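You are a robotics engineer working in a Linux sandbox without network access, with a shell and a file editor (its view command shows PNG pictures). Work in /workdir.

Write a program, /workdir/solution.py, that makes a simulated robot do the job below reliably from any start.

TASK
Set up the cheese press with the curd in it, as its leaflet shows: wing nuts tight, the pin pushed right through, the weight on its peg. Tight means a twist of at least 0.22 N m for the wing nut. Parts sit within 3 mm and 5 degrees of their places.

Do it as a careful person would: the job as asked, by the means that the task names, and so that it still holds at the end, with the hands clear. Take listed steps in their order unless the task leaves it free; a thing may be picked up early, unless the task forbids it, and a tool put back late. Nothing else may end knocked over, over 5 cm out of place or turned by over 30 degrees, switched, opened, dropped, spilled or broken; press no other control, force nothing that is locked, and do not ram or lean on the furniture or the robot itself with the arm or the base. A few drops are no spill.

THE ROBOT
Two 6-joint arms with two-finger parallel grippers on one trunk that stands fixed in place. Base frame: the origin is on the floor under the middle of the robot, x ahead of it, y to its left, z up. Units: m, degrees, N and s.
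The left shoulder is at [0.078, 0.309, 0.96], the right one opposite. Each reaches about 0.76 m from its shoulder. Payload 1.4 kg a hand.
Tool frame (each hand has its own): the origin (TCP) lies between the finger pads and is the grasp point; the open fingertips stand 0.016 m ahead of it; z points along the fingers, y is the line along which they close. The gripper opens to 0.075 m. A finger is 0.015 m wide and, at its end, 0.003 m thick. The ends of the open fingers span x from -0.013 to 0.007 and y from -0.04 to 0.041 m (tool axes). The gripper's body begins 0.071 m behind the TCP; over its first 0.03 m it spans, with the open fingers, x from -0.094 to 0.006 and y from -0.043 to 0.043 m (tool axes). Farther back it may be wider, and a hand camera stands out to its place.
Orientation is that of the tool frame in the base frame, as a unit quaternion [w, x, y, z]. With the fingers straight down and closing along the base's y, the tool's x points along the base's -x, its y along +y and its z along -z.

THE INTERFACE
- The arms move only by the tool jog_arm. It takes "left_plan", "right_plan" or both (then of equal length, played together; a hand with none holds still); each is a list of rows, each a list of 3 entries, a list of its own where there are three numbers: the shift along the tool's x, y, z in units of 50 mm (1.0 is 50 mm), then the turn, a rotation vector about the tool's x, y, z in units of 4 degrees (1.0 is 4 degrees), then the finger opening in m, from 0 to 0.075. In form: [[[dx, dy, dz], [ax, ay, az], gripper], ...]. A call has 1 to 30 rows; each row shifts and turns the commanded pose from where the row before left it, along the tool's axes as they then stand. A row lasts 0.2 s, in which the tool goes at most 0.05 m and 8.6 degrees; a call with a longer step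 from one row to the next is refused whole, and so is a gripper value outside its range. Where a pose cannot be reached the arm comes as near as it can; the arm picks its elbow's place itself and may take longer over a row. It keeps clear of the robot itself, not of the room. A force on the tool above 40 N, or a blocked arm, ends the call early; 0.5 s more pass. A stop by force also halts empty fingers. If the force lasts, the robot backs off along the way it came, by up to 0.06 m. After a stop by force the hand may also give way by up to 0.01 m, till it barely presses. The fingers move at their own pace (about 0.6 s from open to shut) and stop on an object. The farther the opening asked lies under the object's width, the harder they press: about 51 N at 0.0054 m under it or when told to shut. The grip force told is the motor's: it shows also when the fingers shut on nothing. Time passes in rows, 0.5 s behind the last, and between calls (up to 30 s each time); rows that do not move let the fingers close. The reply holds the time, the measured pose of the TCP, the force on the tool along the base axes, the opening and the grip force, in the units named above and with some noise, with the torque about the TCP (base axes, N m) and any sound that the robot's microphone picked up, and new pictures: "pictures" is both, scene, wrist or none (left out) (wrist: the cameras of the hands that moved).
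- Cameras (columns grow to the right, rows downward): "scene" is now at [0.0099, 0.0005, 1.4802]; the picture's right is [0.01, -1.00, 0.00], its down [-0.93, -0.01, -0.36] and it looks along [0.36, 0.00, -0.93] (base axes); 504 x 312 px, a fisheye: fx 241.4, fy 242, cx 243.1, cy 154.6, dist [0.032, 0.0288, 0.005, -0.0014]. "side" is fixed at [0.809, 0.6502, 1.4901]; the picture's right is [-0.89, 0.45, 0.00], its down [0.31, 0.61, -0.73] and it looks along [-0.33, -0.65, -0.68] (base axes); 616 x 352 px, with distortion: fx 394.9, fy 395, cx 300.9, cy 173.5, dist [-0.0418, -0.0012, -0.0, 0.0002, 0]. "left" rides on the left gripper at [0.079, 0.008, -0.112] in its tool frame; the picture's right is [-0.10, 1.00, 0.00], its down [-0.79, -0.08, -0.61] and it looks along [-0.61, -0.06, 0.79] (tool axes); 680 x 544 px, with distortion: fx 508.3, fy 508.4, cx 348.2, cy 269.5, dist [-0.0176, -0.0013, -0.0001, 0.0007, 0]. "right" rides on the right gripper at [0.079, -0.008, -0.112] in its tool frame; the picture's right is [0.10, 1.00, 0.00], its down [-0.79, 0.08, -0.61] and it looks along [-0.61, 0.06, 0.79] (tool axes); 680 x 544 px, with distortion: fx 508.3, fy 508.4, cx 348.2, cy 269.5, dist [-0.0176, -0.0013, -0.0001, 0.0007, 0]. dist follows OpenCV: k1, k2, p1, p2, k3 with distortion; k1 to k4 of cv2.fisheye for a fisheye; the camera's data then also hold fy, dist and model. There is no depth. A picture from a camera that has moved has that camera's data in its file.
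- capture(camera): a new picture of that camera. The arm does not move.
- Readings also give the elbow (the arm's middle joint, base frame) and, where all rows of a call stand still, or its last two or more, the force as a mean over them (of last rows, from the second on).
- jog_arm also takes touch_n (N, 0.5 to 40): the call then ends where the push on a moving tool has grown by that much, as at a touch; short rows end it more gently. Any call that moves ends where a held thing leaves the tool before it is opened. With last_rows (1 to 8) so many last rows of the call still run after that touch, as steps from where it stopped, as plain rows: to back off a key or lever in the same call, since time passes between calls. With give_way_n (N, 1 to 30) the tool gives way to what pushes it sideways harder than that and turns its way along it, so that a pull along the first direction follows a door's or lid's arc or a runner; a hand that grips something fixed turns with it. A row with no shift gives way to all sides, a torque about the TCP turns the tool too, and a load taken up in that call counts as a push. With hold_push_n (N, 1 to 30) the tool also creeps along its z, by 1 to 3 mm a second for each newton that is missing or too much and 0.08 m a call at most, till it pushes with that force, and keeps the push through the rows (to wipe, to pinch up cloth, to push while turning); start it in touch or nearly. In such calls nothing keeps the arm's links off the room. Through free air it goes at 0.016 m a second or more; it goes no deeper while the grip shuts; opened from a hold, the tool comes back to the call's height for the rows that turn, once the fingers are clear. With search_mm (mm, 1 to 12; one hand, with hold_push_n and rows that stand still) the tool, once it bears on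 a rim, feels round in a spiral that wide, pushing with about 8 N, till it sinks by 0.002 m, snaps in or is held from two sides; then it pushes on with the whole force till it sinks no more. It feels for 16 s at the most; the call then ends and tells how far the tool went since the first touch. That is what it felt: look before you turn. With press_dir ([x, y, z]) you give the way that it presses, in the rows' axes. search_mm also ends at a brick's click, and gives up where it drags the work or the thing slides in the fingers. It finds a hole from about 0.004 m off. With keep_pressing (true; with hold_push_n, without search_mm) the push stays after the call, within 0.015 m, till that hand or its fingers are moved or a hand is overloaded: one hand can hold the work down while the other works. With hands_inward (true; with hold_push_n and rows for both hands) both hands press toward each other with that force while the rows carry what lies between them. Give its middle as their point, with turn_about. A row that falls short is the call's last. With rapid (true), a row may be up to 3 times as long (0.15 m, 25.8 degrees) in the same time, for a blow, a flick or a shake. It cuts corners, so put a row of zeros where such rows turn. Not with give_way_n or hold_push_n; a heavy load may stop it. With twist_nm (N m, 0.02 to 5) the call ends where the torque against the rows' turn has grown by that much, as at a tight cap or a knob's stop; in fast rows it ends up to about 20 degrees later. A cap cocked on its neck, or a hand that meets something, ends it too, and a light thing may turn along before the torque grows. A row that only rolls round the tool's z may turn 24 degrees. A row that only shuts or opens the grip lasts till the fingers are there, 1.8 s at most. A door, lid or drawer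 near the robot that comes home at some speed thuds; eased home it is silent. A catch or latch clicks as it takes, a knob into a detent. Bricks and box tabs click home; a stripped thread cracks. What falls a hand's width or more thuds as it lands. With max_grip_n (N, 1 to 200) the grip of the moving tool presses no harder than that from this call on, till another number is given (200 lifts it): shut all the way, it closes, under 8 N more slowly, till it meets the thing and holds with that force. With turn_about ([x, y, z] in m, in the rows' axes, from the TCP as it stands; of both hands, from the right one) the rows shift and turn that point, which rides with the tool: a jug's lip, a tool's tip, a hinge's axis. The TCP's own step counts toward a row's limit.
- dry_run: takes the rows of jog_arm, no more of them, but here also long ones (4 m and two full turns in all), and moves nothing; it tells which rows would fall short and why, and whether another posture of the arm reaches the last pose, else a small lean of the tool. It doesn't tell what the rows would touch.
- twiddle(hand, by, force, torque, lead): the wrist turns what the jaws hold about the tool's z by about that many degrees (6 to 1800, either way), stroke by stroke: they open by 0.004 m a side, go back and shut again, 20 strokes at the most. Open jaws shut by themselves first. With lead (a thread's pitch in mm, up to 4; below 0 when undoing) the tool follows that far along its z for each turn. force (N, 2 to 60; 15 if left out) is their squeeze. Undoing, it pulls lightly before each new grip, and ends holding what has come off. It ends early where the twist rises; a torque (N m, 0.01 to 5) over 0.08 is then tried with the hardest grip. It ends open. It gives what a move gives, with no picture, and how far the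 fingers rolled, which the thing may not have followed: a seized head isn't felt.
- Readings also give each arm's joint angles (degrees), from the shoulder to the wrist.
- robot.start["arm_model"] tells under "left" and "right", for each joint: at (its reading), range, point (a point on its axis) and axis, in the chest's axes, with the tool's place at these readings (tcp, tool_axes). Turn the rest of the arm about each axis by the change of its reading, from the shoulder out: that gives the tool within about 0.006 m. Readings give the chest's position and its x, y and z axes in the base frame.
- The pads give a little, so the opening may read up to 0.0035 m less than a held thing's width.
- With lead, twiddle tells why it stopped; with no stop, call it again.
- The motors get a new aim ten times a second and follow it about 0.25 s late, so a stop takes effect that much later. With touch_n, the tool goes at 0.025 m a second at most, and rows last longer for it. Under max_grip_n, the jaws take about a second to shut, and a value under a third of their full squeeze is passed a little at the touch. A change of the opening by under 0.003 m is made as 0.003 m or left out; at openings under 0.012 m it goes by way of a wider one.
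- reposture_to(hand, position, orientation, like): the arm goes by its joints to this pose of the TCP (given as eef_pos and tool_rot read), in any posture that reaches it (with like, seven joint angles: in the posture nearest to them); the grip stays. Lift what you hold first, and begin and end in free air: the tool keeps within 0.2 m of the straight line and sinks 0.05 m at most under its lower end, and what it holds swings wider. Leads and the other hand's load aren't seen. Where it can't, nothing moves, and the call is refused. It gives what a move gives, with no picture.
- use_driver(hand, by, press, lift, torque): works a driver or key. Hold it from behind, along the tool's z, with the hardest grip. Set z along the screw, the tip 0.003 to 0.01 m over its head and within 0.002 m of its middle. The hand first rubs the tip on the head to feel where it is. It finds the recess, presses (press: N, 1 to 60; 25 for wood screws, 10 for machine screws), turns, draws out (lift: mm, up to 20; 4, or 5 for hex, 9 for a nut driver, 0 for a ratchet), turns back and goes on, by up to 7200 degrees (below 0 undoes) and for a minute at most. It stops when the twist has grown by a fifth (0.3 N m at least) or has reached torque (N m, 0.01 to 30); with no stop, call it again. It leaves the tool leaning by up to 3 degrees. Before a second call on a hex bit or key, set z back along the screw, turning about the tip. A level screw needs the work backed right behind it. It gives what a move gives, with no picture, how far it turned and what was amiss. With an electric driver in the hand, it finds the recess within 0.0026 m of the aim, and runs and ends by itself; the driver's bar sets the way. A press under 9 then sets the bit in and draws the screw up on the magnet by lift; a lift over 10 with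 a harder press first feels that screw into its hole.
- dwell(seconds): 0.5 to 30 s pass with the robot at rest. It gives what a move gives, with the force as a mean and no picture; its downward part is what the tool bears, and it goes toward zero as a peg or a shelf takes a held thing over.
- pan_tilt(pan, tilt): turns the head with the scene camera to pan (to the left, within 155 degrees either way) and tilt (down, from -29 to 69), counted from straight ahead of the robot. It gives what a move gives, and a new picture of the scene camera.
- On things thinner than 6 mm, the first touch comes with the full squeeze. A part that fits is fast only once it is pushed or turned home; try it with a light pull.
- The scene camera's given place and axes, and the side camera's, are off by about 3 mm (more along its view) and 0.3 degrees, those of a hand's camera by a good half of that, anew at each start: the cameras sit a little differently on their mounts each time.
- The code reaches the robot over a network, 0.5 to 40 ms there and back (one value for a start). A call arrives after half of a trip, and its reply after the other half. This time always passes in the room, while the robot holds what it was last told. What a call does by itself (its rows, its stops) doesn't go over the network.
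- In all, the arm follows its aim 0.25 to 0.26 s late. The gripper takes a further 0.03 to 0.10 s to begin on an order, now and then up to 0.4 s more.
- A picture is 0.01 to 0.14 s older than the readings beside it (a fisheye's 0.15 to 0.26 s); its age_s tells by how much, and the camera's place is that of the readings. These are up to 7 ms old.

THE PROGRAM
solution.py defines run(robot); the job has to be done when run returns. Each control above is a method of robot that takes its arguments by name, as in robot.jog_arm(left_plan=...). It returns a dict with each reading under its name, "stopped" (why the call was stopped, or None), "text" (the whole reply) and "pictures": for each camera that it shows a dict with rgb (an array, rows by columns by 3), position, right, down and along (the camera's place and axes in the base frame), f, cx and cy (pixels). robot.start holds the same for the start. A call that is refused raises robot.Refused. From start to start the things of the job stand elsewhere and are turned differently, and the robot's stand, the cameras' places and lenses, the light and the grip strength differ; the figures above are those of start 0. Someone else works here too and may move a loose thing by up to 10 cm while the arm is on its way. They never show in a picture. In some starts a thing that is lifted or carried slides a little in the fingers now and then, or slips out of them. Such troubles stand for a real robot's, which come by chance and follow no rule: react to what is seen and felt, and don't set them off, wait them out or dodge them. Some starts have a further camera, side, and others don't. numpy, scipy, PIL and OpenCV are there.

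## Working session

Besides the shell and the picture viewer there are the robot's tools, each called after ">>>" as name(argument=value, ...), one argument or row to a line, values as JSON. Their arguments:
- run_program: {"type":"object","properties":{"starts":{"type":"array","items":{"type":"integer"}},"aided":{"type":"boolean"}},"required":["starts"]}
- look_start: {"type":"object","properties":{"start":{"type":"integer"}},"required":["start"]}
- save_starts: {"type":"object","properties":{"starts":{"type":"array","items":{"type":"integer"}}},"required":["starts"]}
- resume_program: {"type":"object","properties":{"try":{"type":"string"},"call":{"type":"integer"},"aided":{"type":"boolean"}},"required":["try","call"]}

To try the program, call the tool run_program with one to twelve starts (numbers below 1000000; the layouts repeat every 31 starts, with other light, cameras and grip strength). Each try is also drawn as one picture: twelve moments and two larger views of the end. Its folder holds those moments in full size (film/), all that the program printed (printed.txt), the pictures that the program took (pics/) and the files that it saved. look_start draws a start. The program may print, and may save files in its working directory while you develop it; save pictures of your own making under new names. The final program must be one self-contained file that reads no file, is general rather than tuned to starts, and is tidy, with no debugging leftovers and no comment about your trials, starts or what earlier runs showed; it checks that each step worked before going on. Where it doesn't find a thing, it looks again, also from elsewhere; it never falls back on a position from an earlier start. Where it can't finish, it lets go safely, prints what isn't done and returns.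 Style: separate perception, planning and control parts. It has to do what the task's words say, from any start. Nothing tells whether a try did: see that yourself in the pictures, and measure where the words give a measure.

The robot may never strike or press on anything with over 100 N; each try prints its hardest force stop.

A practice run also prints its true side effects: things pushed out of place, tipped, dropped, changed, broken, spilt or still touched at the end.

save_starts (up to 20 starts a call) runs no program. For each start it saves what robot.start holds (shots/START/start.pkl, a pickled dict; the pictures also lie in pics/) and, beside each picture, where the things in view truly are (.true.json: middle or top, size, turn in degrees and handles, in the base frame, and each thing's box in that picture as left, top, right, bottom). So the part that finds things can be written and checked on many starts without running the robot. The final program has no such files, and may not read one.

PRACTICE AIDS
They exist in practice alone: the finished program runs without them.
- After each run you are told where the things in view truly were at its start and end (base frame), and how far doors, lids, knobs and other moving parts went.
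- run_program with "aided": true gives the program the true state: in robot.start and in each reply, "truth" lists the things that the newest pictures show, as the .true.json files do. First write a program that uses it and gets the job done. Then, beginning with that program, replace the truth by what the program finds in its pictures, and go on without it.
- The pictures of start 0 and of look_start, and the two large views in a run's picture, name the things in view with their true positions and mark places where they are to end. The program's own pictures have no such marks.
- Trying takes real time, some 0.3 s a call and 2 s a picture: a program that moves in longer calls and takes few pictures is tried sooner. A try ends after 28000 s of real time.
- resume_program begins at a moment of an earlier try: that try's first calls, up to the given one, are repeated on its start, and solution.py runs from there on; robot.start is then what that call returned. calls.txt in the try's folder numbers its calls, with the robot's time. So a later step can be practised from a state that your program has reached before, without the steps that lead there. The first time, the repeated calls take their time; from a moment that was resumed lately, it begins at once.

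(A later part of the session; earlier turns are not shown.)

>>> resume_program(
  try="015_start2",
  call=63,
)

```text
start 2: the program ran to its end; ended at 303 s after 102 calls; force stops 0; side effects: none; picture: runs/024_start2/film.png
truly, at the start (base frame, m): cheese press base middle [0.475, 0.031, 0.817], turned 2.0 degrees; whey dish middle [0.524, 0.464, 0.758], turned 95.0 degrees; cheese mould middle [0.442, 0.224, 0.776], turned -3.0 degrees; cheese curd middle [0.389, 0.327, 0.77], turned -45.0 degrees; round follower middle [0.28, 0.191, 0.763], turned -31.0 degrees; press pillar middle [0.369, 0.4, 0.796], turned -106.0 degrees; press pillar middle [0.279, 0.333, 0.796], turned -66.0 degrees; press bridge middle [0.536, -0.339, 0.78], turned 92.0 degrees; press plunger middle [0.597, 0.189, 0.769], turned 9.0 degrees; press lever middle [0.605, -0.324, 0.769], turned 79.0 degrees; pivot pin middle [0.316, -0.29, 0.754], turned -75.0 degrees; iron weight middle [0.326, -0.423, 0.764], turned 152.0 degrees; wing nut middle [0.457, -0.232, 0.759], turned 20.0 degrees; wing nut middle [0.445, -0.376, 0.759], turned -7.0 degrees; curd board middle [0.431, 0.321, 0.753], turned -87.0 degrees; lever board middle [0.472, -0.322, 0.745], turned -88.0 degrees
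truly, at the end (base frame, m): cheese press base middle [0.372, 0.073, 0.817], turned 7.0 degrees; whey dish middle [0.336, 0.07, 0.777], turned -107.0 degrees; cheese mould middle [0.335, 0.071, 0.798], turned -40.0 degrees; cheese curd middle [0.334, 0.071, 0.795], turned -71.0 degrees; round follower middle [0.28, 0.191, 0.763], turned -31.0 degrees; press pillar middle [0.369, 0.4, 0.796], turned -106.0 degrees; press pillar middle [0.279, 0.333, 0.796], turned -66.0 degrees; press bridge middle [0.536, -0.339, 0.78], turned 92.0 degrees; press plunger middle [0.597, 0.189, 0.769], turned 9.0 degrees; press lever middle [0.605, -0.324, 0.769], turned 79.0 degrees; pivot pin middle [0.316, -0.29, 0.754], turned -75.0 degrees; iron weight middle [0.326, -0.423, 0.764], turned 152.0 degrees; wing nut middle [0.457, -0.232, 0.759], turned 20.0 degrees; wing nut middle [0.445, -0.376, 0.759], turned -7.0 degrees; curd board middle [0.431, 0.321, 0.753], turned -87.0 degrees; lever board middle [0.472, -0.322, 0.745], turned -88.0 degrees
stroke 0 miss [-0.8  1.2  0.8] turn [ 1.3 -1.3  0.7] lag [ 0.1  0.4 -0.5  0.1  0.2  0.1]
242   v19 mould fit 0.62/0.56 lift -0.0/4 aside 1.2 tilt 0.2 inhand [-0.4 -0.   0.6][-0.4 -0.2 -0. ]
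246     stroke 10 miss [-0.4  1.   0. ] turn [ 1.3 -1.3  0.7] lag [ 0.1  0.2 -0.3  0.1 -0.   0.1]
246   v20 mould fit 0.66/0.63 lift 10.3/4 aside 1.3 tilt 1.1 inhand [-0.2 -0.   0.4][-0.5 -0.1 -0. ]
249     stroke 10 miss [ 0.6 -0.9 -0. ] turn [ 1.3 -1.3  0.7] lag [-0.2 -0.   0.1  0.1 -0.2 -0.1]
249   v21 mould fit 0.66/0.63 lift 10.2/4 aside 1.1 tilt 1.1 inhand [-0.2 -0.   0.4][-0.5 -0.1 -0. ]
251     stroke 10 miss [ 0.3  0.7 -0.5] turn [ 1.3 -1.3  0.7] lag [ 0.3 -0.  -0.1  0.1  0.3  0.4]
251   v22 mould fit 0.66/0.61 lift 9.4/4 aside 0.9 tilt 1.5 inhand [-0.2 -0.   0.4][-0.5 -0.1 -0. ]
254     stroke 0 miss [-0.8 -0.   0.8] turn [ 1.3 -1.3  0.7] lag [-0.   0.1  0.  -0.2  0.1 -0. ]
254   v23 mould fit 0.63/0.57 lift -0.0/4 aside 0.8 tilt 0.4 inhand [-0.3 -0.   0.6][-0.4 -0.1 -0. ]
264 == CK 1mould call 139 cpu 15
272   v24 curd fit 0.76/0.70 moved [ 0.  -0.1  0. ]
272 inspect curd True at [390.  330.9 770.1] yaw -0.6 tilt 4.0
272 plan curd left pinch 0 cost 3.8 tilt 4
277   v25 curd fit 0.79 moved [-0.7 -0.7 -0.5]
279     stroke 28 miss [-0.1  0.1 -0.1] turn [2. 0. 0.] lag [ 0.  -0.1  0.1 -0.1  0.  -0.1]
279   v26 curd fit 0.80 moved [ 0.  -0.2 -0.2]
282     stroke 0 miss [-0.3  0.3 -0.3] turn [2. 0. 0.] lag [-0.   0.  -0.2  0.2 -0.2  0.1]
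282   v27 curd fit 0.76 moved [0.3 0.3 0.6]
282   reach True miss [-0.1  0.2  0.1]
284   grip left gap 49.2 force 2.3
287   v28 curd fit 0.66 moved [ 0.9 -1.2 -1.9]
289   v29 curd fit 0.62 lift 72.8/49 aside 5.0 tilt 1.4 inhand [-2.  -0.1  1.4][ 0.7  0.3 -1.7]
294   v30 curd fit 0.59/0.30 lift 65.9/49 aside 1.4 tilt 0.8 inhand [-1.1 -0.1  0.9][ 0.7 -0.6 -1.4]
297     stroke 33 miss [ 0.9  0.4 -0.7] turn [ 0.7 -1.3  0.7] lag [ 0.1 -0.2  0.1  0.1 -0.2 -0.1]
297   v31 curd fit 0.57/0.25 lift 58.3/49 aside 1.9 tilt 0.7 inhand [-0.6 -0.3  0.5][ 0.3 -1.1 -1.6]
300     stroke 33 miss [-0.6  0.4  1. ] turn [ 0.7 -1.3  0.7] lag [-0.1  0.2 -0.1 -0.1 -0.1  0.1]
300   v32 curd fit 0.54/0.34 lift 60.9/49 aside 1.0 tilt 4.3 inhand [ 1.2  1.4 -0.6][ 3.  -3.5 -1.6]
303 TROUBLE the left arm stopped: stopped in row 8 (left hand): the held thing left the tool; the commanded pose is now the measured one t: 303.2
left_eef_pos: [0.3328, 0.0568, 0.8419]
left_tool_rot: [-0.004, 0.353, 0.935, 0.031]
left_wrist_force: [-0.9, 1.7, 1.5]
left_mean force: [0.44
```

```bash
cd /workdir && cut -c1-150 runs/024_start2/printed.txt | head -60; python dev/hv.py 024 29 30 31 32
```

```text
resume /workdir/runs/015_start2/ck_151.3_base.pkl 151.3 off 0.4 mm
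157   v1 dish fit 0.78/0.71 moved [-0.  -0.  -0.1]
157 inspect dish True at [524.1 468.1 757.9] yaw 0.5 tilt 10.1
157 plan dish left pinch 0 cost 2.7 tilt 10
164   v2 dish fit 0.76 moved [-0.2  0.1  0. ]
166     stroke 28 miss [ 0.2  0.8 -0.8] turn [1.3 0.7 0. ] lag [ 0.  -0.1  0.1  0.1 -0.1 -0.2]
166   v3 dish fit 0.74 moved [ 0.2  0.2 -0.3]
169     stroke 0 miss [-0.4 -0.9  1.3] turn [1.3 0.7 0. ] lag [-0.1  0.4 -0.5  0.2 -0.1 -0.1]
169   v4 dish fit 0.67 moved [-0.6  0.1 -0.2]
169   reach True miss [ 0.9  0.3 -1.5]
171   grip left gap 2.4 force 25.3
173   v5 dish fit 0.53 moved [-0.3  1.6 -2. ]
180   v6 dish fit 0.52 lift 29.8/7 aside 1.4 tilt 1.2 inhand [-1.5  0.5  3.6][ 2.3 -1.5 -0.7]
186   v7 dish fit 0.65/0.69 lift 25.0/7 aside 2.8 tilt 3.8 inhand [-1.9  0.1 -1.4][-0.7  0.4 -1. ]
189     stroke 14 miss [ 1.4 -1.2  1.3] turn [ 1.3 -1.3  0.7] lag [ 0.1  0.   0.4 -0.2  0.1  0.1]
189   v8 dish fit 0.64/0.74 lift 14.2/7 aside 1.8 tilt 1.8 inhand [-1.9  0.1 -1.1][-0.6  0.3 -1. ]
192     stroke 14 miss [ 0.2 -0.3 -0.1] turn [ 1.3 -1.3  0.7] lag [-0.1  0.1 -0.2  0.2 -0.   0.1]
192   v9 dish fit 0.64/0.72 lift 13.0/7 aside 0.5 tilt 1.2 inhand [-1.9  0.1 -1.1][-0.5  0.3 -1. ]
195     stroke 0 miss [-0.6  0.6  0.7] turn [ 1.3 -1.3  0.7] lag [ 0.1  0.2 -0.1 -0.1  0.3  0.3]
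195   v10 dish fit 0.61/0.62 lift 0.4/7 aside 1.0 tilt 1.1 inhand [-1.9  0.4 -0.9][ 0.   1.  -1.1]
205 == CK 0dish call 96 cpu 7
212   v11 mould fit 0.67/0.70 moved [ 0.2 -0.1  0. ]
212 inspect mould True at [443.2 227.4 776. ] yaw 0.3 tilt 0.0
212 plan mould left pinch 0 cost 0.8 tilt 0
218   v12 mould fit 0.66 moved [0.2 0.3 0. ]
220     stroke 28 miss [-1.4  0.4  0.3] turn [2.7 0.  0. ] lag [-0.   0.  -0.1 -0.3 -0.2 -0.3]
220   v13 mould fit 0.66 moved [ 0.1 -0.1  0. ]
223     stroke 0 miss [-0.2 -0.3  0.2] turn [2.7 0.  0. ] lag [ 0.   0.  -0.   0.   0.1 -0.1]
223   v14 mould fit 0.65 moved [-1.2  0.  -0. ]
223   reach True miss [-0.2  0.  -0.1]
225   grip left gap 65.6 force 18.1
227   v15 mould fit 0.62 moved [ 0.2 -0.6  0.1]
230   v16 mould fit 0.66 lift 26.4/4 aside 7.6 tilt 0.7 inhand [-0.2 -0.1  0.4][-0.4 -0.1 -0. ]
236   v17 mould fit 0.68/0.66 lift 18.0/4 aside 2.4 tilt 0.9 inhand [-0.2 -0.   0.4][-0.5 -0.1 -0. ]
239     stroke 10 miss [ 0.4 -0.1  0.4] turn [ 1.3 -1.3  0.7] lag [ 0.1  0.1 -0.1  0.1  0.1  0. ]
239   v18 mould fit 0.67/0.63 lift 10.5/4 aside 0.7 tilt 1.5 inhand [-0.3 -0.   0.4][-0.5 -0.2 -0. ]
242     stroke 0 miss [-0.8  1.2  0.8] turn [ 1.3 -1.3  0.7] lag [ 0.1  0.4 -0.5  0.1  0.2  0.1]
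242   v19 mould fit 0.62/0.56 lift -0.0/4 aside 1.2 tilt 0.2 inhand [-0.4 -0.   0.6][-0.4 -0.2 -0. ]
246     stroke 10 miss [-0.4  1.   0. ] turn [ 1.3 -1.3  0.7] lag [ 0.1  0.2 -0.3  0.1 -0.   0.1]
246   v20 mould fit 0.66/0.63 lift 10.3/4 aside 1.3 tilt 1.1 inhand [-0.2 -0.   0.4][-0.5 -0.1 -0. ]
249     stroke 10 miss [ 0.6 -0.9 -0. ] turn [ 1.3 -1.3  0.7] lag [-0.2 -0.   0.1  0.1 -0.2 -0.1]
249   v21 mould fit 0.66/0.63 lift 10.2/4 aside 1.1 tilt 1.1 inhand [-0.2 -0.   0.4][-0.5 -0.1 -0. ]
251     stroke 10 miss [ 0.3  0.7 -0.5] turn [ 1.3 -1.3  0.7] lag [ 0.3 -0.  -0.1  0.1  0.3  0.4]
251   v22 mould fit 0.66/0.61 lift 9.4/4 aside 0.9 tilt 1.5 inhand [-0.2 -0.   0.4][-0.5 -0.1 -0. ]
254     stroke 0 miss [-0.8 -0.   0.8] turn [ 1.3 -1.3  0.7] lag [-0.   0.1  0.  -0.2  0.1 -0. ]
254   v23 mould fit 0.63/0.57 lift -0.0/4 aside 0.8 tilt 0.4 inhand [-0.3 -0.   0.6][-0.4 -0.1 -0. ]
264 == CK 1mould call 139 cpu 15
272   v24 curd fit 0.76/0.70 moved [ 0.  -0.1  0. ]
272 inspect curd True at [390.  330.9 770.1] yaw -0.6 tilt 4.0
272 plan curd left pinch 0 cost 3.8 tilt 4
277   v25 curd fit 0.79 moved [-0.7 -0.7 -0.5]
279     stroke 28 miss [-0.1  0.1 -0.1] turn [2. 0. 0.] lag [ 0.  -0.1  0.1 -0.1  0.  -0.1]
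279   v26 curd fit 0.80 moved [ 0.  -0.2 -0.2]
282     stroke 0 miss [-0.3  0.3 -0.3] turn [2. 0. 0.] lag [-0.   0.  -0.2  0.2 -0.2  0.1]
282   v27 curd fit 0.76 moved [0.3 0.3 0.6]
282   reach True miss [-0.1  0.2  0.1]
284   grip left gap 49.2 force 2.3
287   v28 curd fit 0.66 moved [ 0.9 -1.2 -1.9]
289   v29 curd fit 0.62 lift 72.8/49 aside 5.0 tilt 1.4 inhand [-2.  -0.1  1.4][ 0.7  0.3 -1.7]
294   v30 curd fit 0.59/0.30 lift 65.9/49 aside 1.4 tilt 0.8 inhand [-1.1 -0.1  0.9][ 0.7 -0.6 -1.4]
```

View /workdir/tmp/a.png

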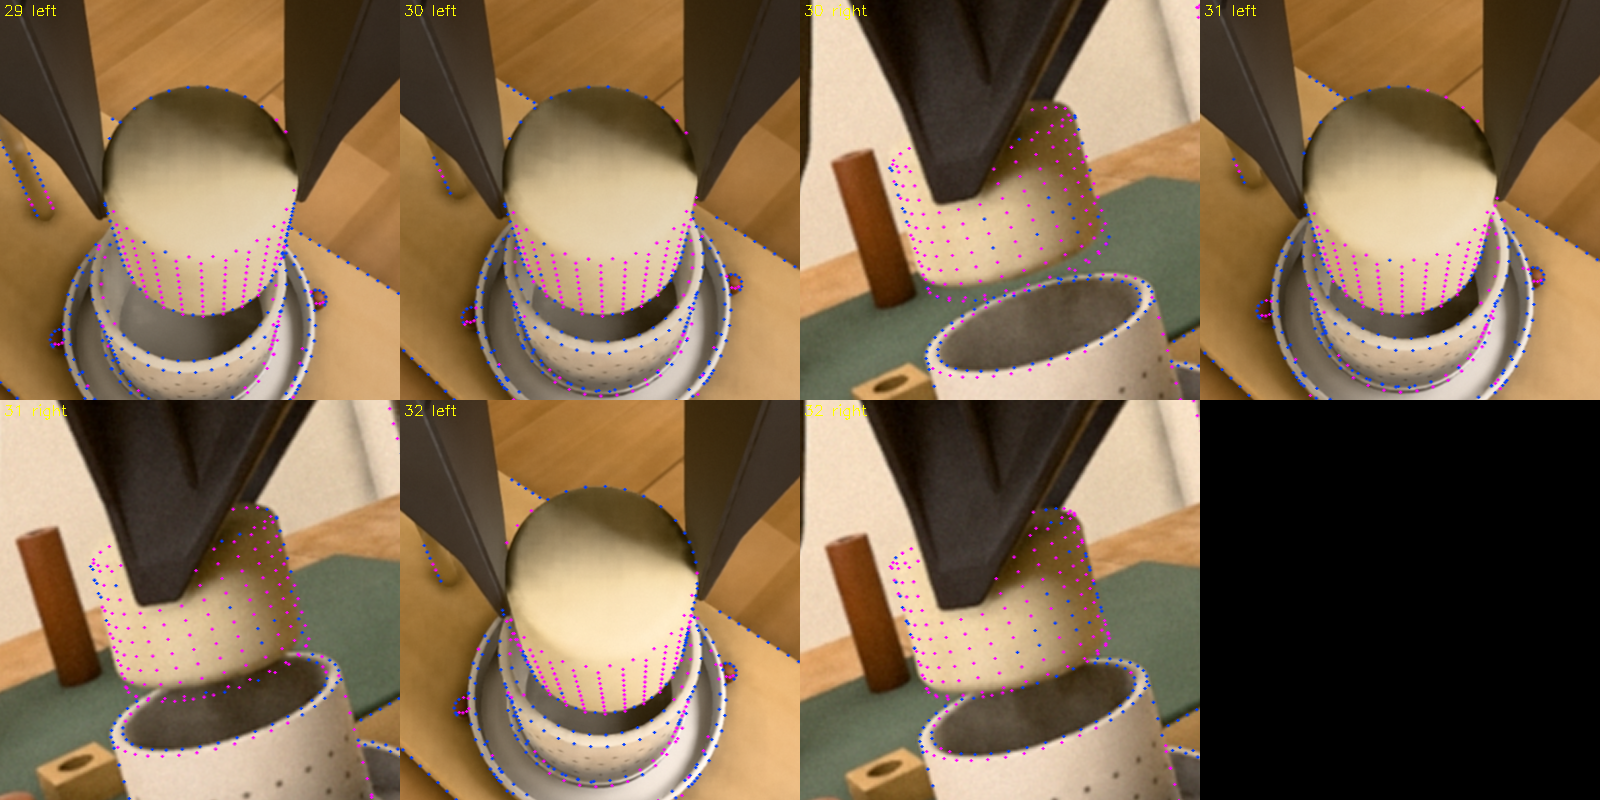

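```bash
cd /workdir && grep -n "grip" runs/015_start2/printed.txt; grep -n '^SQUEEZE' runs/015_start2/*.py; ls runs/015_start2 | grep -v "^v\|^ck"; grep -n "curd" runs/015_start2/printed.txt | cut -c1-140; tail -8 runs/024_start2/calls.txt | cut -c1-250
```

```text
9:124   grip right gap 7.6 force 18.6
21:182   grip left gap 2.0 force 25.7
38:262   grip left gap 65.6 force 16.3
66:364   grip left gap 46.8 force 3.7
84:433   grip left gap 26.8 force 22.3
100:505   grip left gap 24.8 force 22.1
117:577   grip left gap 25.2 force 21.7
136:679   grip right gap 37.6 force 24.0
1468:SQUEEZE = {"base": 20, "mould": 13, "curd": 4, "weight": 45}
calls.txt
film
film.png
pics
printed.txt
solution.py
57:336   v40 curd fit 0.70/0.74 moved [ 0. -0. -0.]
58:336 inspect curd True at [389.9 330.1 770. ] yaw -0.0 tilt 0.0
59:336 plan curd left pinch 0 cost 3.3 tilt 0
60:341   v41 curd fit 0.70 moved [-0.5 -0.  -0. ]
61:346   v42 curd fit 0.70 moved [-0.4  0.1 -0. ]
62:351   v43 curd fit 0.71 moved [0.6 0.2 0. ]
63:356   v44 curd fit 0.70 moved [ 0.1 -0.   0. ]
64:361   v45 curd fit 0.71 moved [-0.1  0.1 -0. ]
67:366   v46 curd fit 0.37 moved [ 5.2 -0.4 -5.6]
68:369   v47 curd fit 0.22 lift 72.4/48 aside 4.6 tilt 1.2 inhand [-1.   1.2  5.4][ 2.7 -8.5  0.5]
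70:374   v48 curd fit 0.40/0.00 lift 59.6/48 aside 3.6 tilt 9.6 inhand [-4.7  0.6  4.6][ 0.5 -0.6  0. ]
71:379   v49 curd fit 0.46/0.00 lift 61.4/48 aside 3.2 tilt 4.3 inhand [-1.4  0.9  2.2][-0.5 -3.8 -0. ]
72:384   v50 curd fit 0.39/0.00 lift 56.5/48 aside 1.9 tilt 4.9 inhand [-2.3  1.8  1.1][-1.5 -0.1  0. ]
73:390   v51 curd fit 0.49/0.00 lift 55.9/48 aside 1.1 tilt 2.9 inhand [-3.2  2.2  1.9][-0.3  0.6  0. ]
74:397   v52 curd fit 0.37/0.00 lift 38.7/48 aside 2.2 tilt 6.5 inhand [-3.   3.2 -2.6][ 1.7  6.9 -0.1]
75:402   v53 curd fit 0.38/0.00 lift 22.9/48 aside 1.9 tilt 8.7 inhand [-2.4  2.6  0.7][-1.1  3.3  0.1]
76:410 == CK 2curd cpu 27
158 294.7 s capture
159 297.2 s jog_arm
160 297.3 s capture
161 297.4 s capture
162 300.1 s jog_arm
163 300.2 s capture
164 300.3 s capture
165 303.2 s jog_arm
```

```bash
cd /workdir && export OMP_NUM_THREADS=1 OPENBLAS_NUM_THREADS=1 && sed -i 's/"curd": 3.5, "weight": 45/"curd": 4.8, "weight": 45/' src/52_moves.py && cat > dev/x_nut.py <<'EOF'
def run(robot):
    job, label, extra = begin(robot); H = job.hands
    try:
        for i, seat in enumerate(job.seats[:7]):
            if not seat.thing:
                job.install(seat); checkpoint(f'{i}{seat.kind}')
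        seat = job.seats[7]
        arm = job.fetch(seat); d = H.present(arm, seat); checkpoint('hover', d=d, hand=arm.hand)
        for _ in range(5):
            H.enter(arm, d)
            if H.measure(d)[0] < seat.depth - 0.002: break
        checkpoint('in', d=d, hand=arm.hand)
        for _ in range(5):
            job.rig.advance(arm, -Z * 0.004, 0.002); H.measure(d); say(job.rig.reading[arm.hand + '_mean force'])
    except Trouble as e:
        say('TROUBLE', e, job.rig.reading.get('text', '')[:150])
EOF
./build.sh dev/harness.py dev/x_nut.py && ./ck 024 && python dev/dry.py /workdir/runs/024_start2/ck_*_1mould.pkl 2>&1 | tail
```

```text
024_start2 0dish:96 1mould:139
--- 2: t 536 cpu 7 done 7
```

>>> resume_program(
  try="024_start2",
  call=139,
)

```text
start 2: the program ran to its end; ended at 607 s after 256 calls; force stops 0; side effects: press pillar is still touched; picture: runs/025_start2/film.png
truly, at the start (base frame, m): cheese press base middle [0.475, 0.031, 0.817], turned 2.0 degrees; whey dish middle [0.524, 0.464, 0.758], turned 95.0 degrees; cheese mould middle [0.442, 0.224, 0.776], turned -3.0 degrees; cheese curd middle [0.389, 0.327, 0.77], turned -45.0 degrees; round follower middle [0.28, 0.191, 0.763], turned -31.0 degrees; press pillar middle [0.369, 0.4, 0.796], turned -106.0 degrees; press pillar middle [0.279, 0.333, 0.796], turned -66.0 degrees; press bridge middle [0.536, -0.339, 0.78], turned 92.0 degrees; press plunger middle [0.597, 0.189, 0.769], turned 9.0 degrees; press lever middle [0.605, -0.324, 0.769], turned 79.0 degrees; pivot pin middle [0.316, -0.29, 0.754], turned -75.0 degrees; iron weight middle [0.326, -0.423, 0.764], turned 152.0 degrees; wing nut middle [0.457, -0.232, 0.759], turned 20.0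 degrees; wing nut middle [0.445, -0.376, 0.759], turned -7.0 degrees; curd board middle [0.431, 0.321, 0.753], turned -87.0 degrees; lever board middle [0.472, -0.322, 0.745], turned -88.0 degrees
truly, at the end (base frame, m): cheese press base middle [0.372, 0.073, 0.817], turned 7.0 degrees; whey dish middle [0.336, 0.07, 0.777], turned -107.0 degrees; cheese mould middle [0.336, 0.071, 0.798], turned -39.0 degrees; cheese curd middle [0.335, 0.075, 0.795], turned -80.0 degrees; round follower middle [0.334, 0.071, 0.828], turned -39.0 degrees; press pillar middle [0.421, 0.081, 0.954], turned -158.0 degrees; press pillar middle [0.249, 0.057, 0.814], turned -130.0 degrees; press bridge middle [0.536, -0.339, 0.78], turned 92.0 degrees; press plunger middle [0.597, 0.189, 0.769], turned 9.0 degrees; press lever middle [0.605, -0.324, 0.769], turned 79.0 degrees; pivot pin middle [0.316, -0.29, 0.754], turned -75.0 degrees; iron weight middle [0.326, -0.423, 0.764], turned 152.0 degrees; wing nut middle [0.457, -0.232, 0.759], turned 20.0 degrees; wing nut middle [0.445, -0.376, 0.759], turned -7.0 degrees; curd board middle [0.431, 0.321, 0.753], turned -87.0 degrees; lever board middle [0.472, -0.322, 0.745], turned -88.0 degrees
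21.7/127 aside 0.7 tilt 0.4 inhand [-0.6 -0.1  0.2][-0.  -0.2  0. ]
553   v66 pillar fit 0.74/0.76 lift 67.1/127 aside 0.8 tilt 1.6 inhand [-0.1 -0.1 -0.4][-0.1 -1.4  0.1]
562   v67 pillar fit 0.70/0.52 lift 11.1/127 aside 1.5 tilt 0.8 inhand [ 0.4 -0.1 -0.6][-0.2 -1.9  0.1]
566   v68 pillar fit 0.66/0.47 lift 4.0/127 aside 1.4 tilt 0.7 inhand [ 0.3 -0.  -0.6][-0.3 -1.8  0.1]
570   v69 pillar fit 0.67/0.38 lift 3.2/127 aside 1.3 tilt 0.3 inhand [-0.2 -0.1 -0.4][-0.3 -1.3  0.1]
579     stroke 10 miss [ 0.   0.7 -1.1] turn [ 0.7 -1.3  0.7] lag [ 0.2  0.1 -0.3  0.2  0.1 -0.1]
579   v70 pillar fit 0.70/0.77 lift 132.3/127 aside 2.2 tilt 1.6 inhand [-0.5 -0.1  0.1][-0.1 -0.8  0.1]
581     stroke 10 miss [0.7 0.3 0.4] turn [ 0.7 -1.3  0.7] lag [ 0.   0.1 -0.1  0.1 -0.1  0.1]
581   v71 pillar fit 0.70/0.76 lift 133.5/127 aside 0.7 tilt 0.8 inhand [-0.5 -0.1  0.1][-0.1 -0.8  0.1]
584     stroke 0 miss [-3.6  1.6  4.3] turn [ 0.7 -1.3  0.7] lag [-0.   0.7  0.  -0.9  0.1 -0. ]
584   v72 pillar fit 0.71/0.73 lift 127.3/127 aside 3.8 tilt 0.2 inhand [-0.5 -0.1 -0.2][-0.1 -0.9  0.1]
588     stroke 10 miss [ 0.5 -0.  -0. ] turn [ 0.7 -1.3  0.7] lag [ 0.1 -0.4  0.7 -0.5  0.  -0.1]
588   v73 pillar fit 0.69/0.76 lift 132.9/127 aside 0.5 tilt 1.2 inhand [-0.7 -0.1  0.1][-0.1 -0.7  0.1]
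591     stroke 0 miss [-3.5  2.2  4.4] turn [ 0.7 -1.3  0.7] lag [ 0.1  0.7 -0.  -0.8  0.1  0. ]
591   v74 pillar fit 0.71/0.73 lift 127.3/127 aside 3.6 tilt 0.2 inhand [-0.5 -0.1 -0.3][-0.1 -1.   0.1]
595     stroke 10 miss [-0.5  1.2 -0.5] turn [ 0.7 -1.3  0.7] lag [ 0.1  0.2 -0.4  0.1  0.   0.2]
595   v75 pillar fit 0.70/0.77 lift 132.3/127 aside 0.8 tilt 1.1 inhand [-0.7 -0.1  0. ][-0.1 -0.9  0.1]
598     stroke 0 miss [ 0.1 -0.9  4.1] turn [ 0.7 -1.3  0.7] lag [ 0.   0.6  0.  -0.   0.3  0.1]
598   v76 pillar fit 0.70/0.74 lift 126.9/127 aside 1.0 tilt 0.8 inhand [-0.4 -0.  -0.3][-0.1 -1.1  0. ]
602     stroke 10 miss [ 0.3 -0.1  0.3] turn [ 0.7 -1.3  0.7] lag [ 0.   0.1 -0.1  0.1  0.1  0.1]
602   v77 pillar fit 0.67/0.78 lift 133.3/127 aside 0.3 tilt 1.1 inhand [-0.6  0.  -0.2][-0. -1.  0.]
605     stroke 0 miss [-3.3  0.7  4.6] turn [ 0.7 -1.3  0.7] lag [ 0.   0.6  0.1 -0.8  0.3 -0.2]
605   v78 pillar fit 0.71/0.74 lift 127.3/127 aside 3.6 tilt 0.2 inhand [-0.6 -0.1 -0.3][-0.1 -1.   0.1]
607 TROUBLE the pillar does not go into its place t: 606.7
left_eef_pos: [0.4207, 0.0724, 0.9895]
left_tool_rot: [0.155, 0.335, 0.928, -0.048]
left_wrist_force: [-5.9, 3.7, -5.0]
left_mean force: [-4.
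```

```bash
cd /workdir && ./ck 025; cut -c1-135 runs/025_start2/printed.txt | grep -v "moved\|inspect" | sed 's/turn \[[^]]*\] //' | head -130
```

```text
025_start2 2curd:215 3follower:248 4pillar:294
resume /workdir/runs/024_start2/ck_264.0_1mould.pkl 264.0 off 0.1 mm
272 plan curd left pinch 0 cost 3.8 tilt 0
279     stroke 28 miss [-0.1  0.4 -0.2] lag [ 0.  -0.1  0.1 -0.1 -0.1 -0.2]
282     stroke 0 miss [-0.7  0.1 -0.2] lag [-0.   0.  -0.1  0.1 -0.1 -0.1]
282   reach True miss [ 1.1  0.1 -0.7]
284   grip left gap 47.2 force 5.2
289   v6 curd fit 0.58 lift 74.0/49 aside 5.7 tilt 1.9 inhand [-1.3 -0.2  2.2][ 0.6 -0.9 -2.2]
294   v7 curd fit 0.54/0.27 lift 66.6/49 aside 1.6 tilt 1.9 inhand [0.4 0.1 1.6][ 1.  -3.  -0.8]
297     stroke 33 miss [1.2 0.4 0.5] lag [0.2 0.  0.1 0.  0.1 0.3]
297   v8 curd fit 0.55/0.26 lift 60.1/49 aside 1.9 tilt 0.8 inhand [ 0.3 -0.4  1.3][ 0.3 -2.8 -3. ]
300     stroke 33 miss [-1.  -0.2  0.3] lag [-0.1 -0.   0.1 -0.2  0.1  0. ]
300   v9 curd fit 0.49/0.35 lift 60.8/49 aside 1.1 tilt 4.9 inhand [ 2.3  1.6 -0.2][ 3.3 -4.9 -1.6]
303     stroke 33 miss [-0.5  0.8 -1. ] lag [-0.   0.  -0.3  0.2 -0.1 -0.1]
303   v10 curd fit 0.51/0.38 lift 57.9/49 aside 0.8 tilt 1.4 inhand [ 2.3  1.7 -0.4][ 3.4 -4.8 -1.3]
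305     stroke 0 miss [-0.2 -0.6 -0.6] lag [-0.1 -0.1  0.   0.1  0.1  0.2]
305   v11 curd fit 0.57/0.31 lift 22.2/49 aside 2.0 tilt 2.0 inhand [0.9 0.7 1.4][ 2.  -3.9 -0.3]
311     stroke 33 miss [-0.4  0.6 -2.3] lag [-0.  -0.3 -0.2  0.2 -0.   0.1]
311   v12 curd fit 0.46/0.44 lift 58.7/49 aside 1.7 tilt 2.6 inhand [ 1.6  1.6 -0.6][ 3.1 -3.5 -3. ]
314     stroke 33 miss [0.2 0.1 1.2] lag [ 0.1  0.2  0.  -0.1  0.1 -0.2]
314   v13 curd fit 0.47/0.42 lift 60.0/49 aside 0.4 tilt 1.5 inhand [ 1.9  1.6 -0.6][ 3.3 -4.  -3.3]
316     stroke 0 miss [ 0.6 -0.2  0.6] lag [ 0.   0.   0.1 -0.1  0.   0.2]
316   v14 curd fit 0.55/0.22 lift 23.2/49 aside 2.1 tilt 1.9 inhand [0.5 0.3 1.6][ 1.5 -3.5 -1.3]
322     stroke 33 miss [ 0.3 -0.2  0.8] lag [ 0.1  0.3 -0.2  0.2  0.2  0.1]
322   v15 curd fit 0.52/0.33 lift 62.0/49 aside 0.9 tilt 3.7 inhand [ 2.4  1.6 -0.3][ 3.2 -4.9 -2.2]
324     stroke 33 miss [-0.8 -0.2 -0.6] lag [-0.1 -0.1 -0.  -0.   0.  -0.1]
324   v16 curd fit 0.50/0.39 lift 57.9/49 aside 0.5 tilt 1.8 inhand [ 2.2  1.7 -0.5][ 3.3 -4.4 -1.2]
327     stroke 0 miss [ 0.4 -0.3  0.3] lag [-0.1 -0.   0.1 -0.  -0.2 -0. ]
327   v17 curd fit 0.57/0.25 lift 23.2/49 aside 2.0 tilt 2.3 inhand [0.6 0.5 1.6][ 1.6 -3.7 -0.6]
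332     stroke 33 miss [-0.1  0.2  0.7] lag [-0.  -0.1  0.3 -0.3 -0.  -0.1]
332   v18 curd fit 0.51/0.35 lift 61.4/49 aside 0.9 tilt 3.1 inhand [ 2.4  1.5 -0.1][ 3.1 -4.9 -2.1]
335     stroke 33 miss [0.6 0.4 0.6] lag [ 0.1  0.2 -0.2  0.1  0.1  0.2]
335   v19 curd fit 0.48/0.48 lift 59.6/49 aside 1.1 tilt 2.1 inhand [ 1.6  1.6 -0.7][ 3.2 -3.3 -2.2]
338     stroke 33 miss [ 0.4 -0.1 -1. ] lag [-0.  -0.2  0.1  0.1 -0.   0.2]
338   v20 curd fit 0.47/0.43 lift 57.7/49 aside 0.6 tilt 1.2 inhand [ 1.9  1.7 -0.8][ 3.2 -3.7 -1.9]
341     stroke 0 miss [ 0.5 -0.5  0.7] lag [-0.   0.1  0.1  0.  -0.1 -0.2]
341   v21 curd fit 0.59/0.26 lift 23.6/49 aside 2.2 tilt 1.6 inhand [0.8 0.7 1.4][ 1.9 -3.6 -0.7]
346     stroke 33 miss [ 0.5 -0.2  0.3] lag [-0.  -0.2  0.4 -0.3 -0.1 -0.2]
346   v22 curd fit 0.59/0.28 lift 59.1/49 aside 0.4 tilt 1.6 inhand [1.3 0.8 1. ][ 2.2 -3.9 -1.5]
349     stroke 0 miss [ 0.9  0.4 -0. ] lag [ 0.1 -0.   0.1  0.   0.   0.3]
349   v23 curd fit 0.52/0.31 lift 25.1/49 aside 1.6 tilt 1.7 inhand [0.5 0.2 1.4][ 1.  -3.   0.1]
358 == CK 2curd call 215 cpu 14
364 plan follower left pinch 0 cost 1.5 tilt 2
372     stroke 28 miss [ 0.1 -0.2 -1. ] lag [-0.1 -0.4  0.2 -0.  -0.   0.3]
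374     stroke 0 miss [-0.8  1.   0.1] lag [ 0.2  0.1 -0.2 -0.   0.1  0.2]
374   reach True miss [ 1.1  0.9 -0.7]
377   grip left gap 26.8 force 24.0
382   v29 follower fit 0.71 lift 35.2/9 aside 1.8 tilt 0.7 inhand [ 0.3 -0.  -0.1][ 0.   0.2 -0. ]
387   v30 follower fit 0.67/0.51 lift 27.7/9 aside 1.8 tilt 0.3 inhand [ 0.7  0.2 -1.5][ 0.5  1.1 -0. ]
390     stroke 16 miss [ 0.3 -0.2  0.8] lag [ 0.1  0.4 -0.4  0.4  0.1 -0.1]
390   v31 follower fit 0.68/0.57 lift 15.8/9 aside 0.9 tilt 1.5 inhand [ 0.7  0.4 -1.6][ 0.7  1.4 -0.1]
392     stroke 16 miss [-0.4  0.2  1.5] lag [-0.1  0.1  0.2 -0.4 -0.2 -0.3]
392   v32 follower fit 0.66/0.54 lift 16.3/9 aside 0.3 tilt 1.1 inhand [ 0.7  0.4 -1.6][ 0.8  1.3 -0. ]
395     stroke 0 miss [-1.3  0.1  0.4] lag [-0.   0.1 -0.1 -0.1  0.2  0. ]
395   v33 follower fit 0.56/0.54 lift -0.1/9 aside 1.2 tilt 0.6 inhand [ 0.9  0.2 -1.8][ 0.2  1.3 -0. ]
404 == CK 3follower call 248 cpu 21
414 plan pillar left pinch 0 cost 0.2 tilt 15
422     stroke 28 miss [-1.9  0.1 -3.5] lag [ 0.3 -1.1 -0.1  0.2  0.3  0.4]
424     stroke 28 miss [ 0.3 -0.4  0.5] lag [ 0.1  0.1  0.  -0.1  0.3  0.1]
427     stroke 0 miss [0.1 0.2 0.6] lag [-0.   0.1  0.  -0.1 -0.1 -0. ]
427   reach True miss [-0.2  0.1 -0.3]
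429   grip left gap 24.8 force 21.3
434   v40 pillar fit 0.66 lift 153.3/127 aside 2.7 tilt 0.2 inhand [-1.2 -0.1  1.6][-0.1  0.3  0.1]
439   v41 pillar fit 0.62/0.78 lift 143.9/127 aside 4.0 tilt 0.7 inhand [ 0.4  0.  -0.6][ 0.  -0.4 -0. ]
442     stroke 10 miss [-0.9  3.1  1.3] lag [ 0.2  0.5 -0.2 -0.5 -0.1 -0.1]
442   v42 pillar fit 0.60/0.76 lift 134.5/127 aside 3.1 tilt 0.9 inhand [ 0.5  0.  -0.7][ 0.1 -0.5 -0. ]
445     stroke 10 miss [-0.3  0.2  1.4] lag [-0.1  0.5 -0.2  0.  -0.2 -0.2]
445   v43 pillar fit 0.60/0.77 lift 134.3/127 aside 0.6 tilt 1.1 inhand [ 0.5  0.  -0.7][ 0.1 -0.5 -0. ]
448     stroke 0 miss [-0.3 -0.8  0.1] lag [ 0.   0.3 -0.3  0.3  0.2  0.1]
448   v44 pillar fit 0.59/0.77 lift 122.3/127 aside 1.0 tilt 0.3 inhand [ 0.6  0.  -0.8][ 0.  -0.5 -0. ]
457   v45 pillar fit 0.56/0.73 lift 62.7/127 aside 0.6 tilt 0.4 inhand [ 0.9 -0.  -1.1][-0.  -1.1  0. ]
466   v46 pillar fit 0.61/0.60 lift 3.3/127 aside 1.8 tilt 1.1 inhand [ 1.1 -0.2 -0.8][-0.3 -2.   0.2]
470   v47 pillar fit 0.59/0.63 lift -0.4/127 aside 1.0 tilt 0.6 inhand [ 1.1 -0.3 -0.9][-0.5 -2.   0.3]
478 == CK 4pillar call 294 cpu 29
487 plan pillar left pinch 0 cost 0.7 tilt 15
494     stroke 28 miss [ 0.6 -0.5 -0.6] lag [-0.1 -0.4  0.4 -0.2 -0.  -0. ]
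496     stroke 0 miss [-0.4 -0.1 -0.2] lag [ 0.1  0.2 -0.3  0.3  0.1  0.2]
496   reach True miss [ 0.5  0.1 -0.1]
499   grip left gap 25.2 force 21.1
504   v53 pillar fit 0.72 lift 155.8/127 aside 5.3 tilt 0.5 inhand [-0.9 -0.1  1.1][-0.1  0.4  0.1]
510   v54 pillar fit 0.70/0.77 lift 138.5/127 aside 6.6 tilt 0.9 inhand [-0.5 -0.   0.7][0.  0.3 0. ]
512     stroke 10 miss [-2.5  2.8 -5.3] lag [ 0.3 -0.2 -0.9  0.2  0.3  0. ]
512   v55 pillar fit 0.72/0.74 lift 127.5/127 aside 3.8 tilt 1.8 inhand [-0.6 -0.1  0.6][-0.   0.2  0. ]
515     stroke 10 miss [ 1.3  0.4 -0.8] lag [-0.1 -0.1 -0.1  0.3 -0.4  0.1]
515   v56 pillar fit 0.71/0.76 lift 132.5/127 aside 1.1 tilt 0.7 inhand [-0.4 -0.   0.5][ 0.   0.1 -0. ]
518     stroke 10 miss [-0.3 -0.5 -0.2] lag [ 0.1 -0.1  0.1 -0.1  0.3  0. ]
518   v57 pillar fit 0.70/0.78 lift 132.7/127 aside 0.5 tilt 1.2 inhand [-0.6 -0.1  0.7][-0.   0.2  0. ]
521     stroke 0 miss [-3.1  2.1  4.3] lag [-0.1  0.3  0.7 -1.3 -0.1  0.2]
521   v58 pillar fit 0.70/0.73 lift 127.3/127 aside 3.6 tilt 0.3 inhand [-0.5 -0.   0.4][ 0.   0.1 -0. ]
525     stroke 10 miss [-0.2  0.7 -0.8] lag [ 0.1 -0.2  0.1 -0.2  0.   0.1]
525   v59 pillar fit 0.71/0.77 lift 132.1/127 aside 1.0 tilt 1.1 inhand [-0.6 -0.1  0.5][-0.   0.2  0. ]
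527     stroke 10 miss [-0.1  0.3  0.2] lag [ 0.   0.1 -0.2  0.1 -0.  -0. ]
527   v60 pillar fit 0.69/0.77 lift 133.1/127 aside 0.1 tilt 0.9 inhand [-0.7 -0.1  0.6][-0.1  0.2  0.1]
530     stroke 0 miss [-0.1 -0.6  3. ] lag [ 0.1  0.3  0.2 -0.2  0.3  0. ]
530   v61 pillar fit 0.71/0.73 lift 126.1/127 aside 0.6 tilt 0.8 inhand [-0.5 -0.1  0.1][-0.1 -0.2  0.1]
534     stroke 10 miss [ 0.5 -0.4  0.4] lag [-0.1 -0.   0.1 -0.  -0.1  0.1]
534   v62 pillar fit 0.68/0.78 lift 133.3/127 aside 0.5 tilt 0.9 inhand [-0.6 -0.   0.2][ 0.  -0.1  0. ]
537     stroke 0 miss [-3.4  1.4  4.2] lag [-0.1  0.7 -0.1 -0.7 -0.1 -0.3]
537   v63 pillar fit 0.69/0.74 lift 127.2/127 aside 3.7 tilt 0.1 inhand [-0.6 -0.   0.1][-0.  -0.1  0. ]
541     stroke 10 miss [-0.9 -0.3  0.1] lag [-0.2 -0.1  0.2 -0.3 -0.1 -0.1]
541   v64 pillar fit 0.71/0.77 lift 132.9/127 aside 0.6 tilt 1.0 inhand [-0.7 -0.1  0.3][-0.1 -0.1  0. ]
544     stroke 0 miss [ 0.7  0.2 -0.8] lag [ 0.2 -0.1 -0.   0.1  0.3  0. ]
544   v65 pillar fit 0.71/0.74 lift 121.7/127 aside 0.7 tilt 0.4 inhand [-0.6 -0.1  0.2][-0.  -0.2  0. ]
553   v66 pillar fit 0.74/0.76 lift 67.1/127 aside 0.8 tilt 1.6 inhand [-0.1 -0.1 -0.4][-0.1 -1.4  0.1]
562   v67 pillar fit 0.70/0.52 lift 11.1/127 aside 1.5 tilt 0.8 inhand [ 0.4 -0.1 -0.6][-0.2 -1.9  0.1]
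566   v68 pillar fit 0.66/0.47 lift 4.0/127 aside 1.4 tilt 0.7 inhand [ 0.3 -0.  -0.6][-0.3 -1.8  0.1]
570   v69 pillar fit 0.67/0.38 lift 3.2/127 aside 1.3 tilt 0.3 inhand [-0.2 -0.1 -0.4][-0.3 -1.3  0.1]
579     stroke 10 miss [ 0.   0.7 -1.1] lag [ 0.2  0.1 -0.3  0.2  0.1 -0.1]
579   v70 pillar fit 0.70/0.77 lift 132.3/127 aside 2.2 tilt 1.6 inhand [-0.5 -0.1  0.1][-0.1 -0.8  0.1]
581     stroke 10 miss [0.7 0.3 0.4] lag [ 0.   0.1 -0.1  0.1 -0.1  0.1]
581   v71 pillar fit 0.70/0.76 lift 133.5/127 aside 0.7 tilt 0.8 inhand [-0.5 -0.1  0.1][-0.1 -0.8  0.1]
584     stroke 0 miss [-3.6  1.6  4.3] lag [-0.   0.7  0.  -0.9  0.1 -0. ]
584   v72 pillar fit 0.71/0.73 lift 127.3/127 aside 3.8 tilt 0.2 inhand [-0.5 -0.1 -0.2][-0.1 -0.9  0.1]
588     stroke 10 miss [ 0.5 -0.  -0. ] lag [ 0.1 -0.4  0.7 -0.5  0.  -0.1]
588   v73 pillar fit 0.69/0.76 lift 132.9/127 aside 0.5 tilt 1.2 inhand [-0.7 -0.1  0.1][-0.1 -0.7  0.1]
591     stroke 0 miss [-3.5  2.2  4.4] lag [ 0.1  0.7 -0.  -0.8  0.1  0. ]
591   v74 pillar fit 0.71/0.73 lift 127.3/127 aside 3.6 tilt 0.2 inhand [-0.5 -0.1 -0.3][-0.1 -1.   0.1]
595     stroke 10 miss [-0.5  1.2 -0.5] lag [ 0.1  0.2 -0.4  0.1  0.   0.2]
595   v75 pillar fit 0.70/0.77 lift 132.3/127 aside 0.8 tilt 1.1 inhand [-0.7 -0.1  0. ][-0.1 -0.9  0.1]
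598     stroke 0 miss [ 0.1 -0.9  4.1] lag [ 0.   0.6  0.  -0.   0.3  0.1]
598   v76 pillar fit 0.70/0.74 lift 126.9/127 aside 1.0 tilt 0.8 inhand [-0.4 -0.  -0.3][-0.1 -1.1  0. ]
602     stroke 10 miss [ 0.3 -0.1  0.3] lag [ 0.   0.1 -0.1  0.1  0.1  0.1]
602   v77 pillar fit 0.67/0.78 lift 133.3/127 aside 0.3 tilt 1.1 inhand [-0.6  0.  -0.2][-0. -1.  0.]
605     stroke 0 miss [-3.3  0.7  4.6] lag [ 0.   0.6  0.1 -0.8  0.3 -0.2]
605   v78 pillar fit 0.71/0.74 lift 127.3/127 aside 3.6 tilt 0.2 inhand [-0.6 -0.1 -0.3][-0.1 -1.   0.1]
607 TROUBLE the pillar does not go into its place t: 606.7
left_eef_pos: [0.4207, 0.0724, 0.9895]
left_tool_rot: [0.155, 0.335, 0.928, -0.048]
left_wrist_force: [-5.9, 3.7, -5.0]
left_mean force: [-4.
```

```bash
cd /workdir && export OMP_NUM_THREADS=1 OPENBLAS_NUM_THREADS=1 && RAW=1 python dev/hv.py 025 7:45 23:45 && cp tmp/a.png tmp/b.png && AT="(0,0,-25)" python dev/hv.py 025 29:45 69:110 && python - <<'EOF'
import cv2,numpy as np
a=cv2.imread('/workdir/tmp/b.png');b=cv2.imread('/workdir/tmp/a.png')
b=np.pad(b,((0,0),(0,a.shape[1]-b.shape[1]),(0,0)))
cv2.imwrite('/workdir/tmp/a.png',np.vstack([a,b]))
EOF
```

```text
(no output)
```

View /workdir/tmp/a.png

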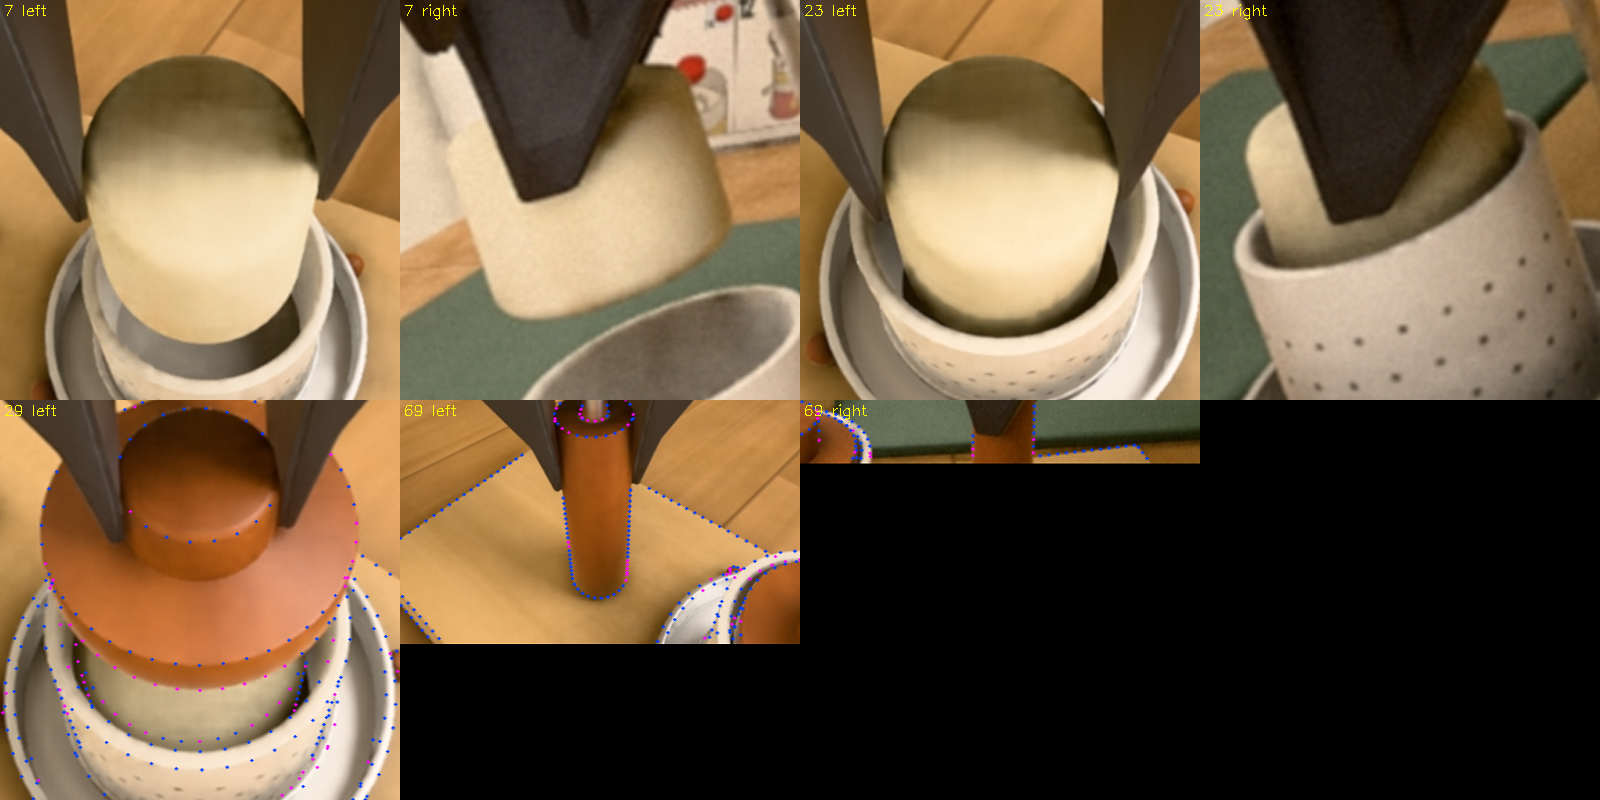

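```bash
cd /workdir && export OMP_NUM_THREADS=1 OPENBLAS_NUM_THREADS=1 && cat > tmp/cd.py <<'EOF'
import sys; sys.path.insert(0,'/workdir/dev')
from hv import *
import hlib
from scipy.optimize import minimize
S=[get('025',n) for n in (7,9,12,23)]
def mk(rx,ry,h,soft,n=28):
    a=np.arange(n)*2*np.pi/n; rim=np.c_[rx*np.cos(a),ry*np.sin(a),0*a]
    return Shape([Hull(np.vstack([rim,rim+Z*h]),'grey',soft)])
def ev(p,show=False):
    sh=mk(*p); tot=[]
    for sc,views,free,seen,r in S:
        t=free[-1]; t.shape=sh; t.error.value=np.zeros(6)
        adjust(views,[t],[t.error],sc.things,(8,4,3))
        ms=matches_of(views,[t],sc.things,3); tot.append(sum(m.supported() for m in ms))
        if show: print(t.error.value[:3]/MM,t.error.value[3:]/DEG,[round(support([m]),2) for m in ms])
    return np.mean(tot)
p=np.array([27,24.6,40,3.]); print(p,ev(p,True))
for it in range(2):
  for i,vals in enumerate([(25,26,26.5,27,27.5,28,29),(23,23.5,24,24.5,25,25.5),(37,38,39,40,41,42),(2,3,4,5,6)]):
    r=[]
    for v in vals: q=p.copy(); q[i]=v; r.append(ev(q))
    p[i]=vals[int(np.argmax(r))]; print(i,np.array(r))
print(p,ev(p,True))
EOF
python tmp/cd.py
```

```text
[0.39 0.41 1.64] [ 1.59 -3.11 -2.26] [np.float64(0.57), np.float64(0.29)]
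[ 1.83  1.55 -0.42] [ 3.25 -3.9  -2.97] [np.float64(0.43), np.float64(0.4)]
[ 1.16  1.66 -0.87] [ 3.34 -2.67 -2.08] [np.float64(0.4), np.float64(0.48)]
[0.72 0.56 1.55] [ 1.74 -3.63 -1.23] [np.float64(0.59), np.float64(0.29)]
[27.  24.6 40.   3. ] 46.68274286420504
0 [40.38 40.71 44.11 46.68 47.11 47.91 45.57]
1 [49.42 55.63 53.31 48.53 43.79 38.37]
2 [62.89 64.51 60.29 55.63 53.11 52.78]
3 [64.07 64.51 64.08 62.67 58.67]
0 [53.71 54.72 58.25 65.69 66.08 64.51 52.9 ]
1 [56.47 66.08 60.52 53.25 46.82 44.36]
2 [64.27 66.08 62.35 55.81 53.33 55.94]
3 [65.84 66.08 65.3  61.79 57.97]
[ 1.    0.09 -2.82] [ 0.51 -1.3  -2.26] [np.float64(0.54), np.float64(0.46)]
[ 0.51 -0.06 -2.06] [ 0.15 -0.41 -2.3 ] [np.float64(0.57), np.float64(0.54)]
[ 0.37 -0.11 -2.03] [ 0.11 -0.42 -2.86] [np.float64(0.56), np.float64(0.51)]
[ 0.24 -0.08 -2.53] [ 0.05  1.29 -2.72] [np.float64(0.64), np.float64(0.32)]
[27.5 23.5 38.   3. ] 66.0790798480201
```

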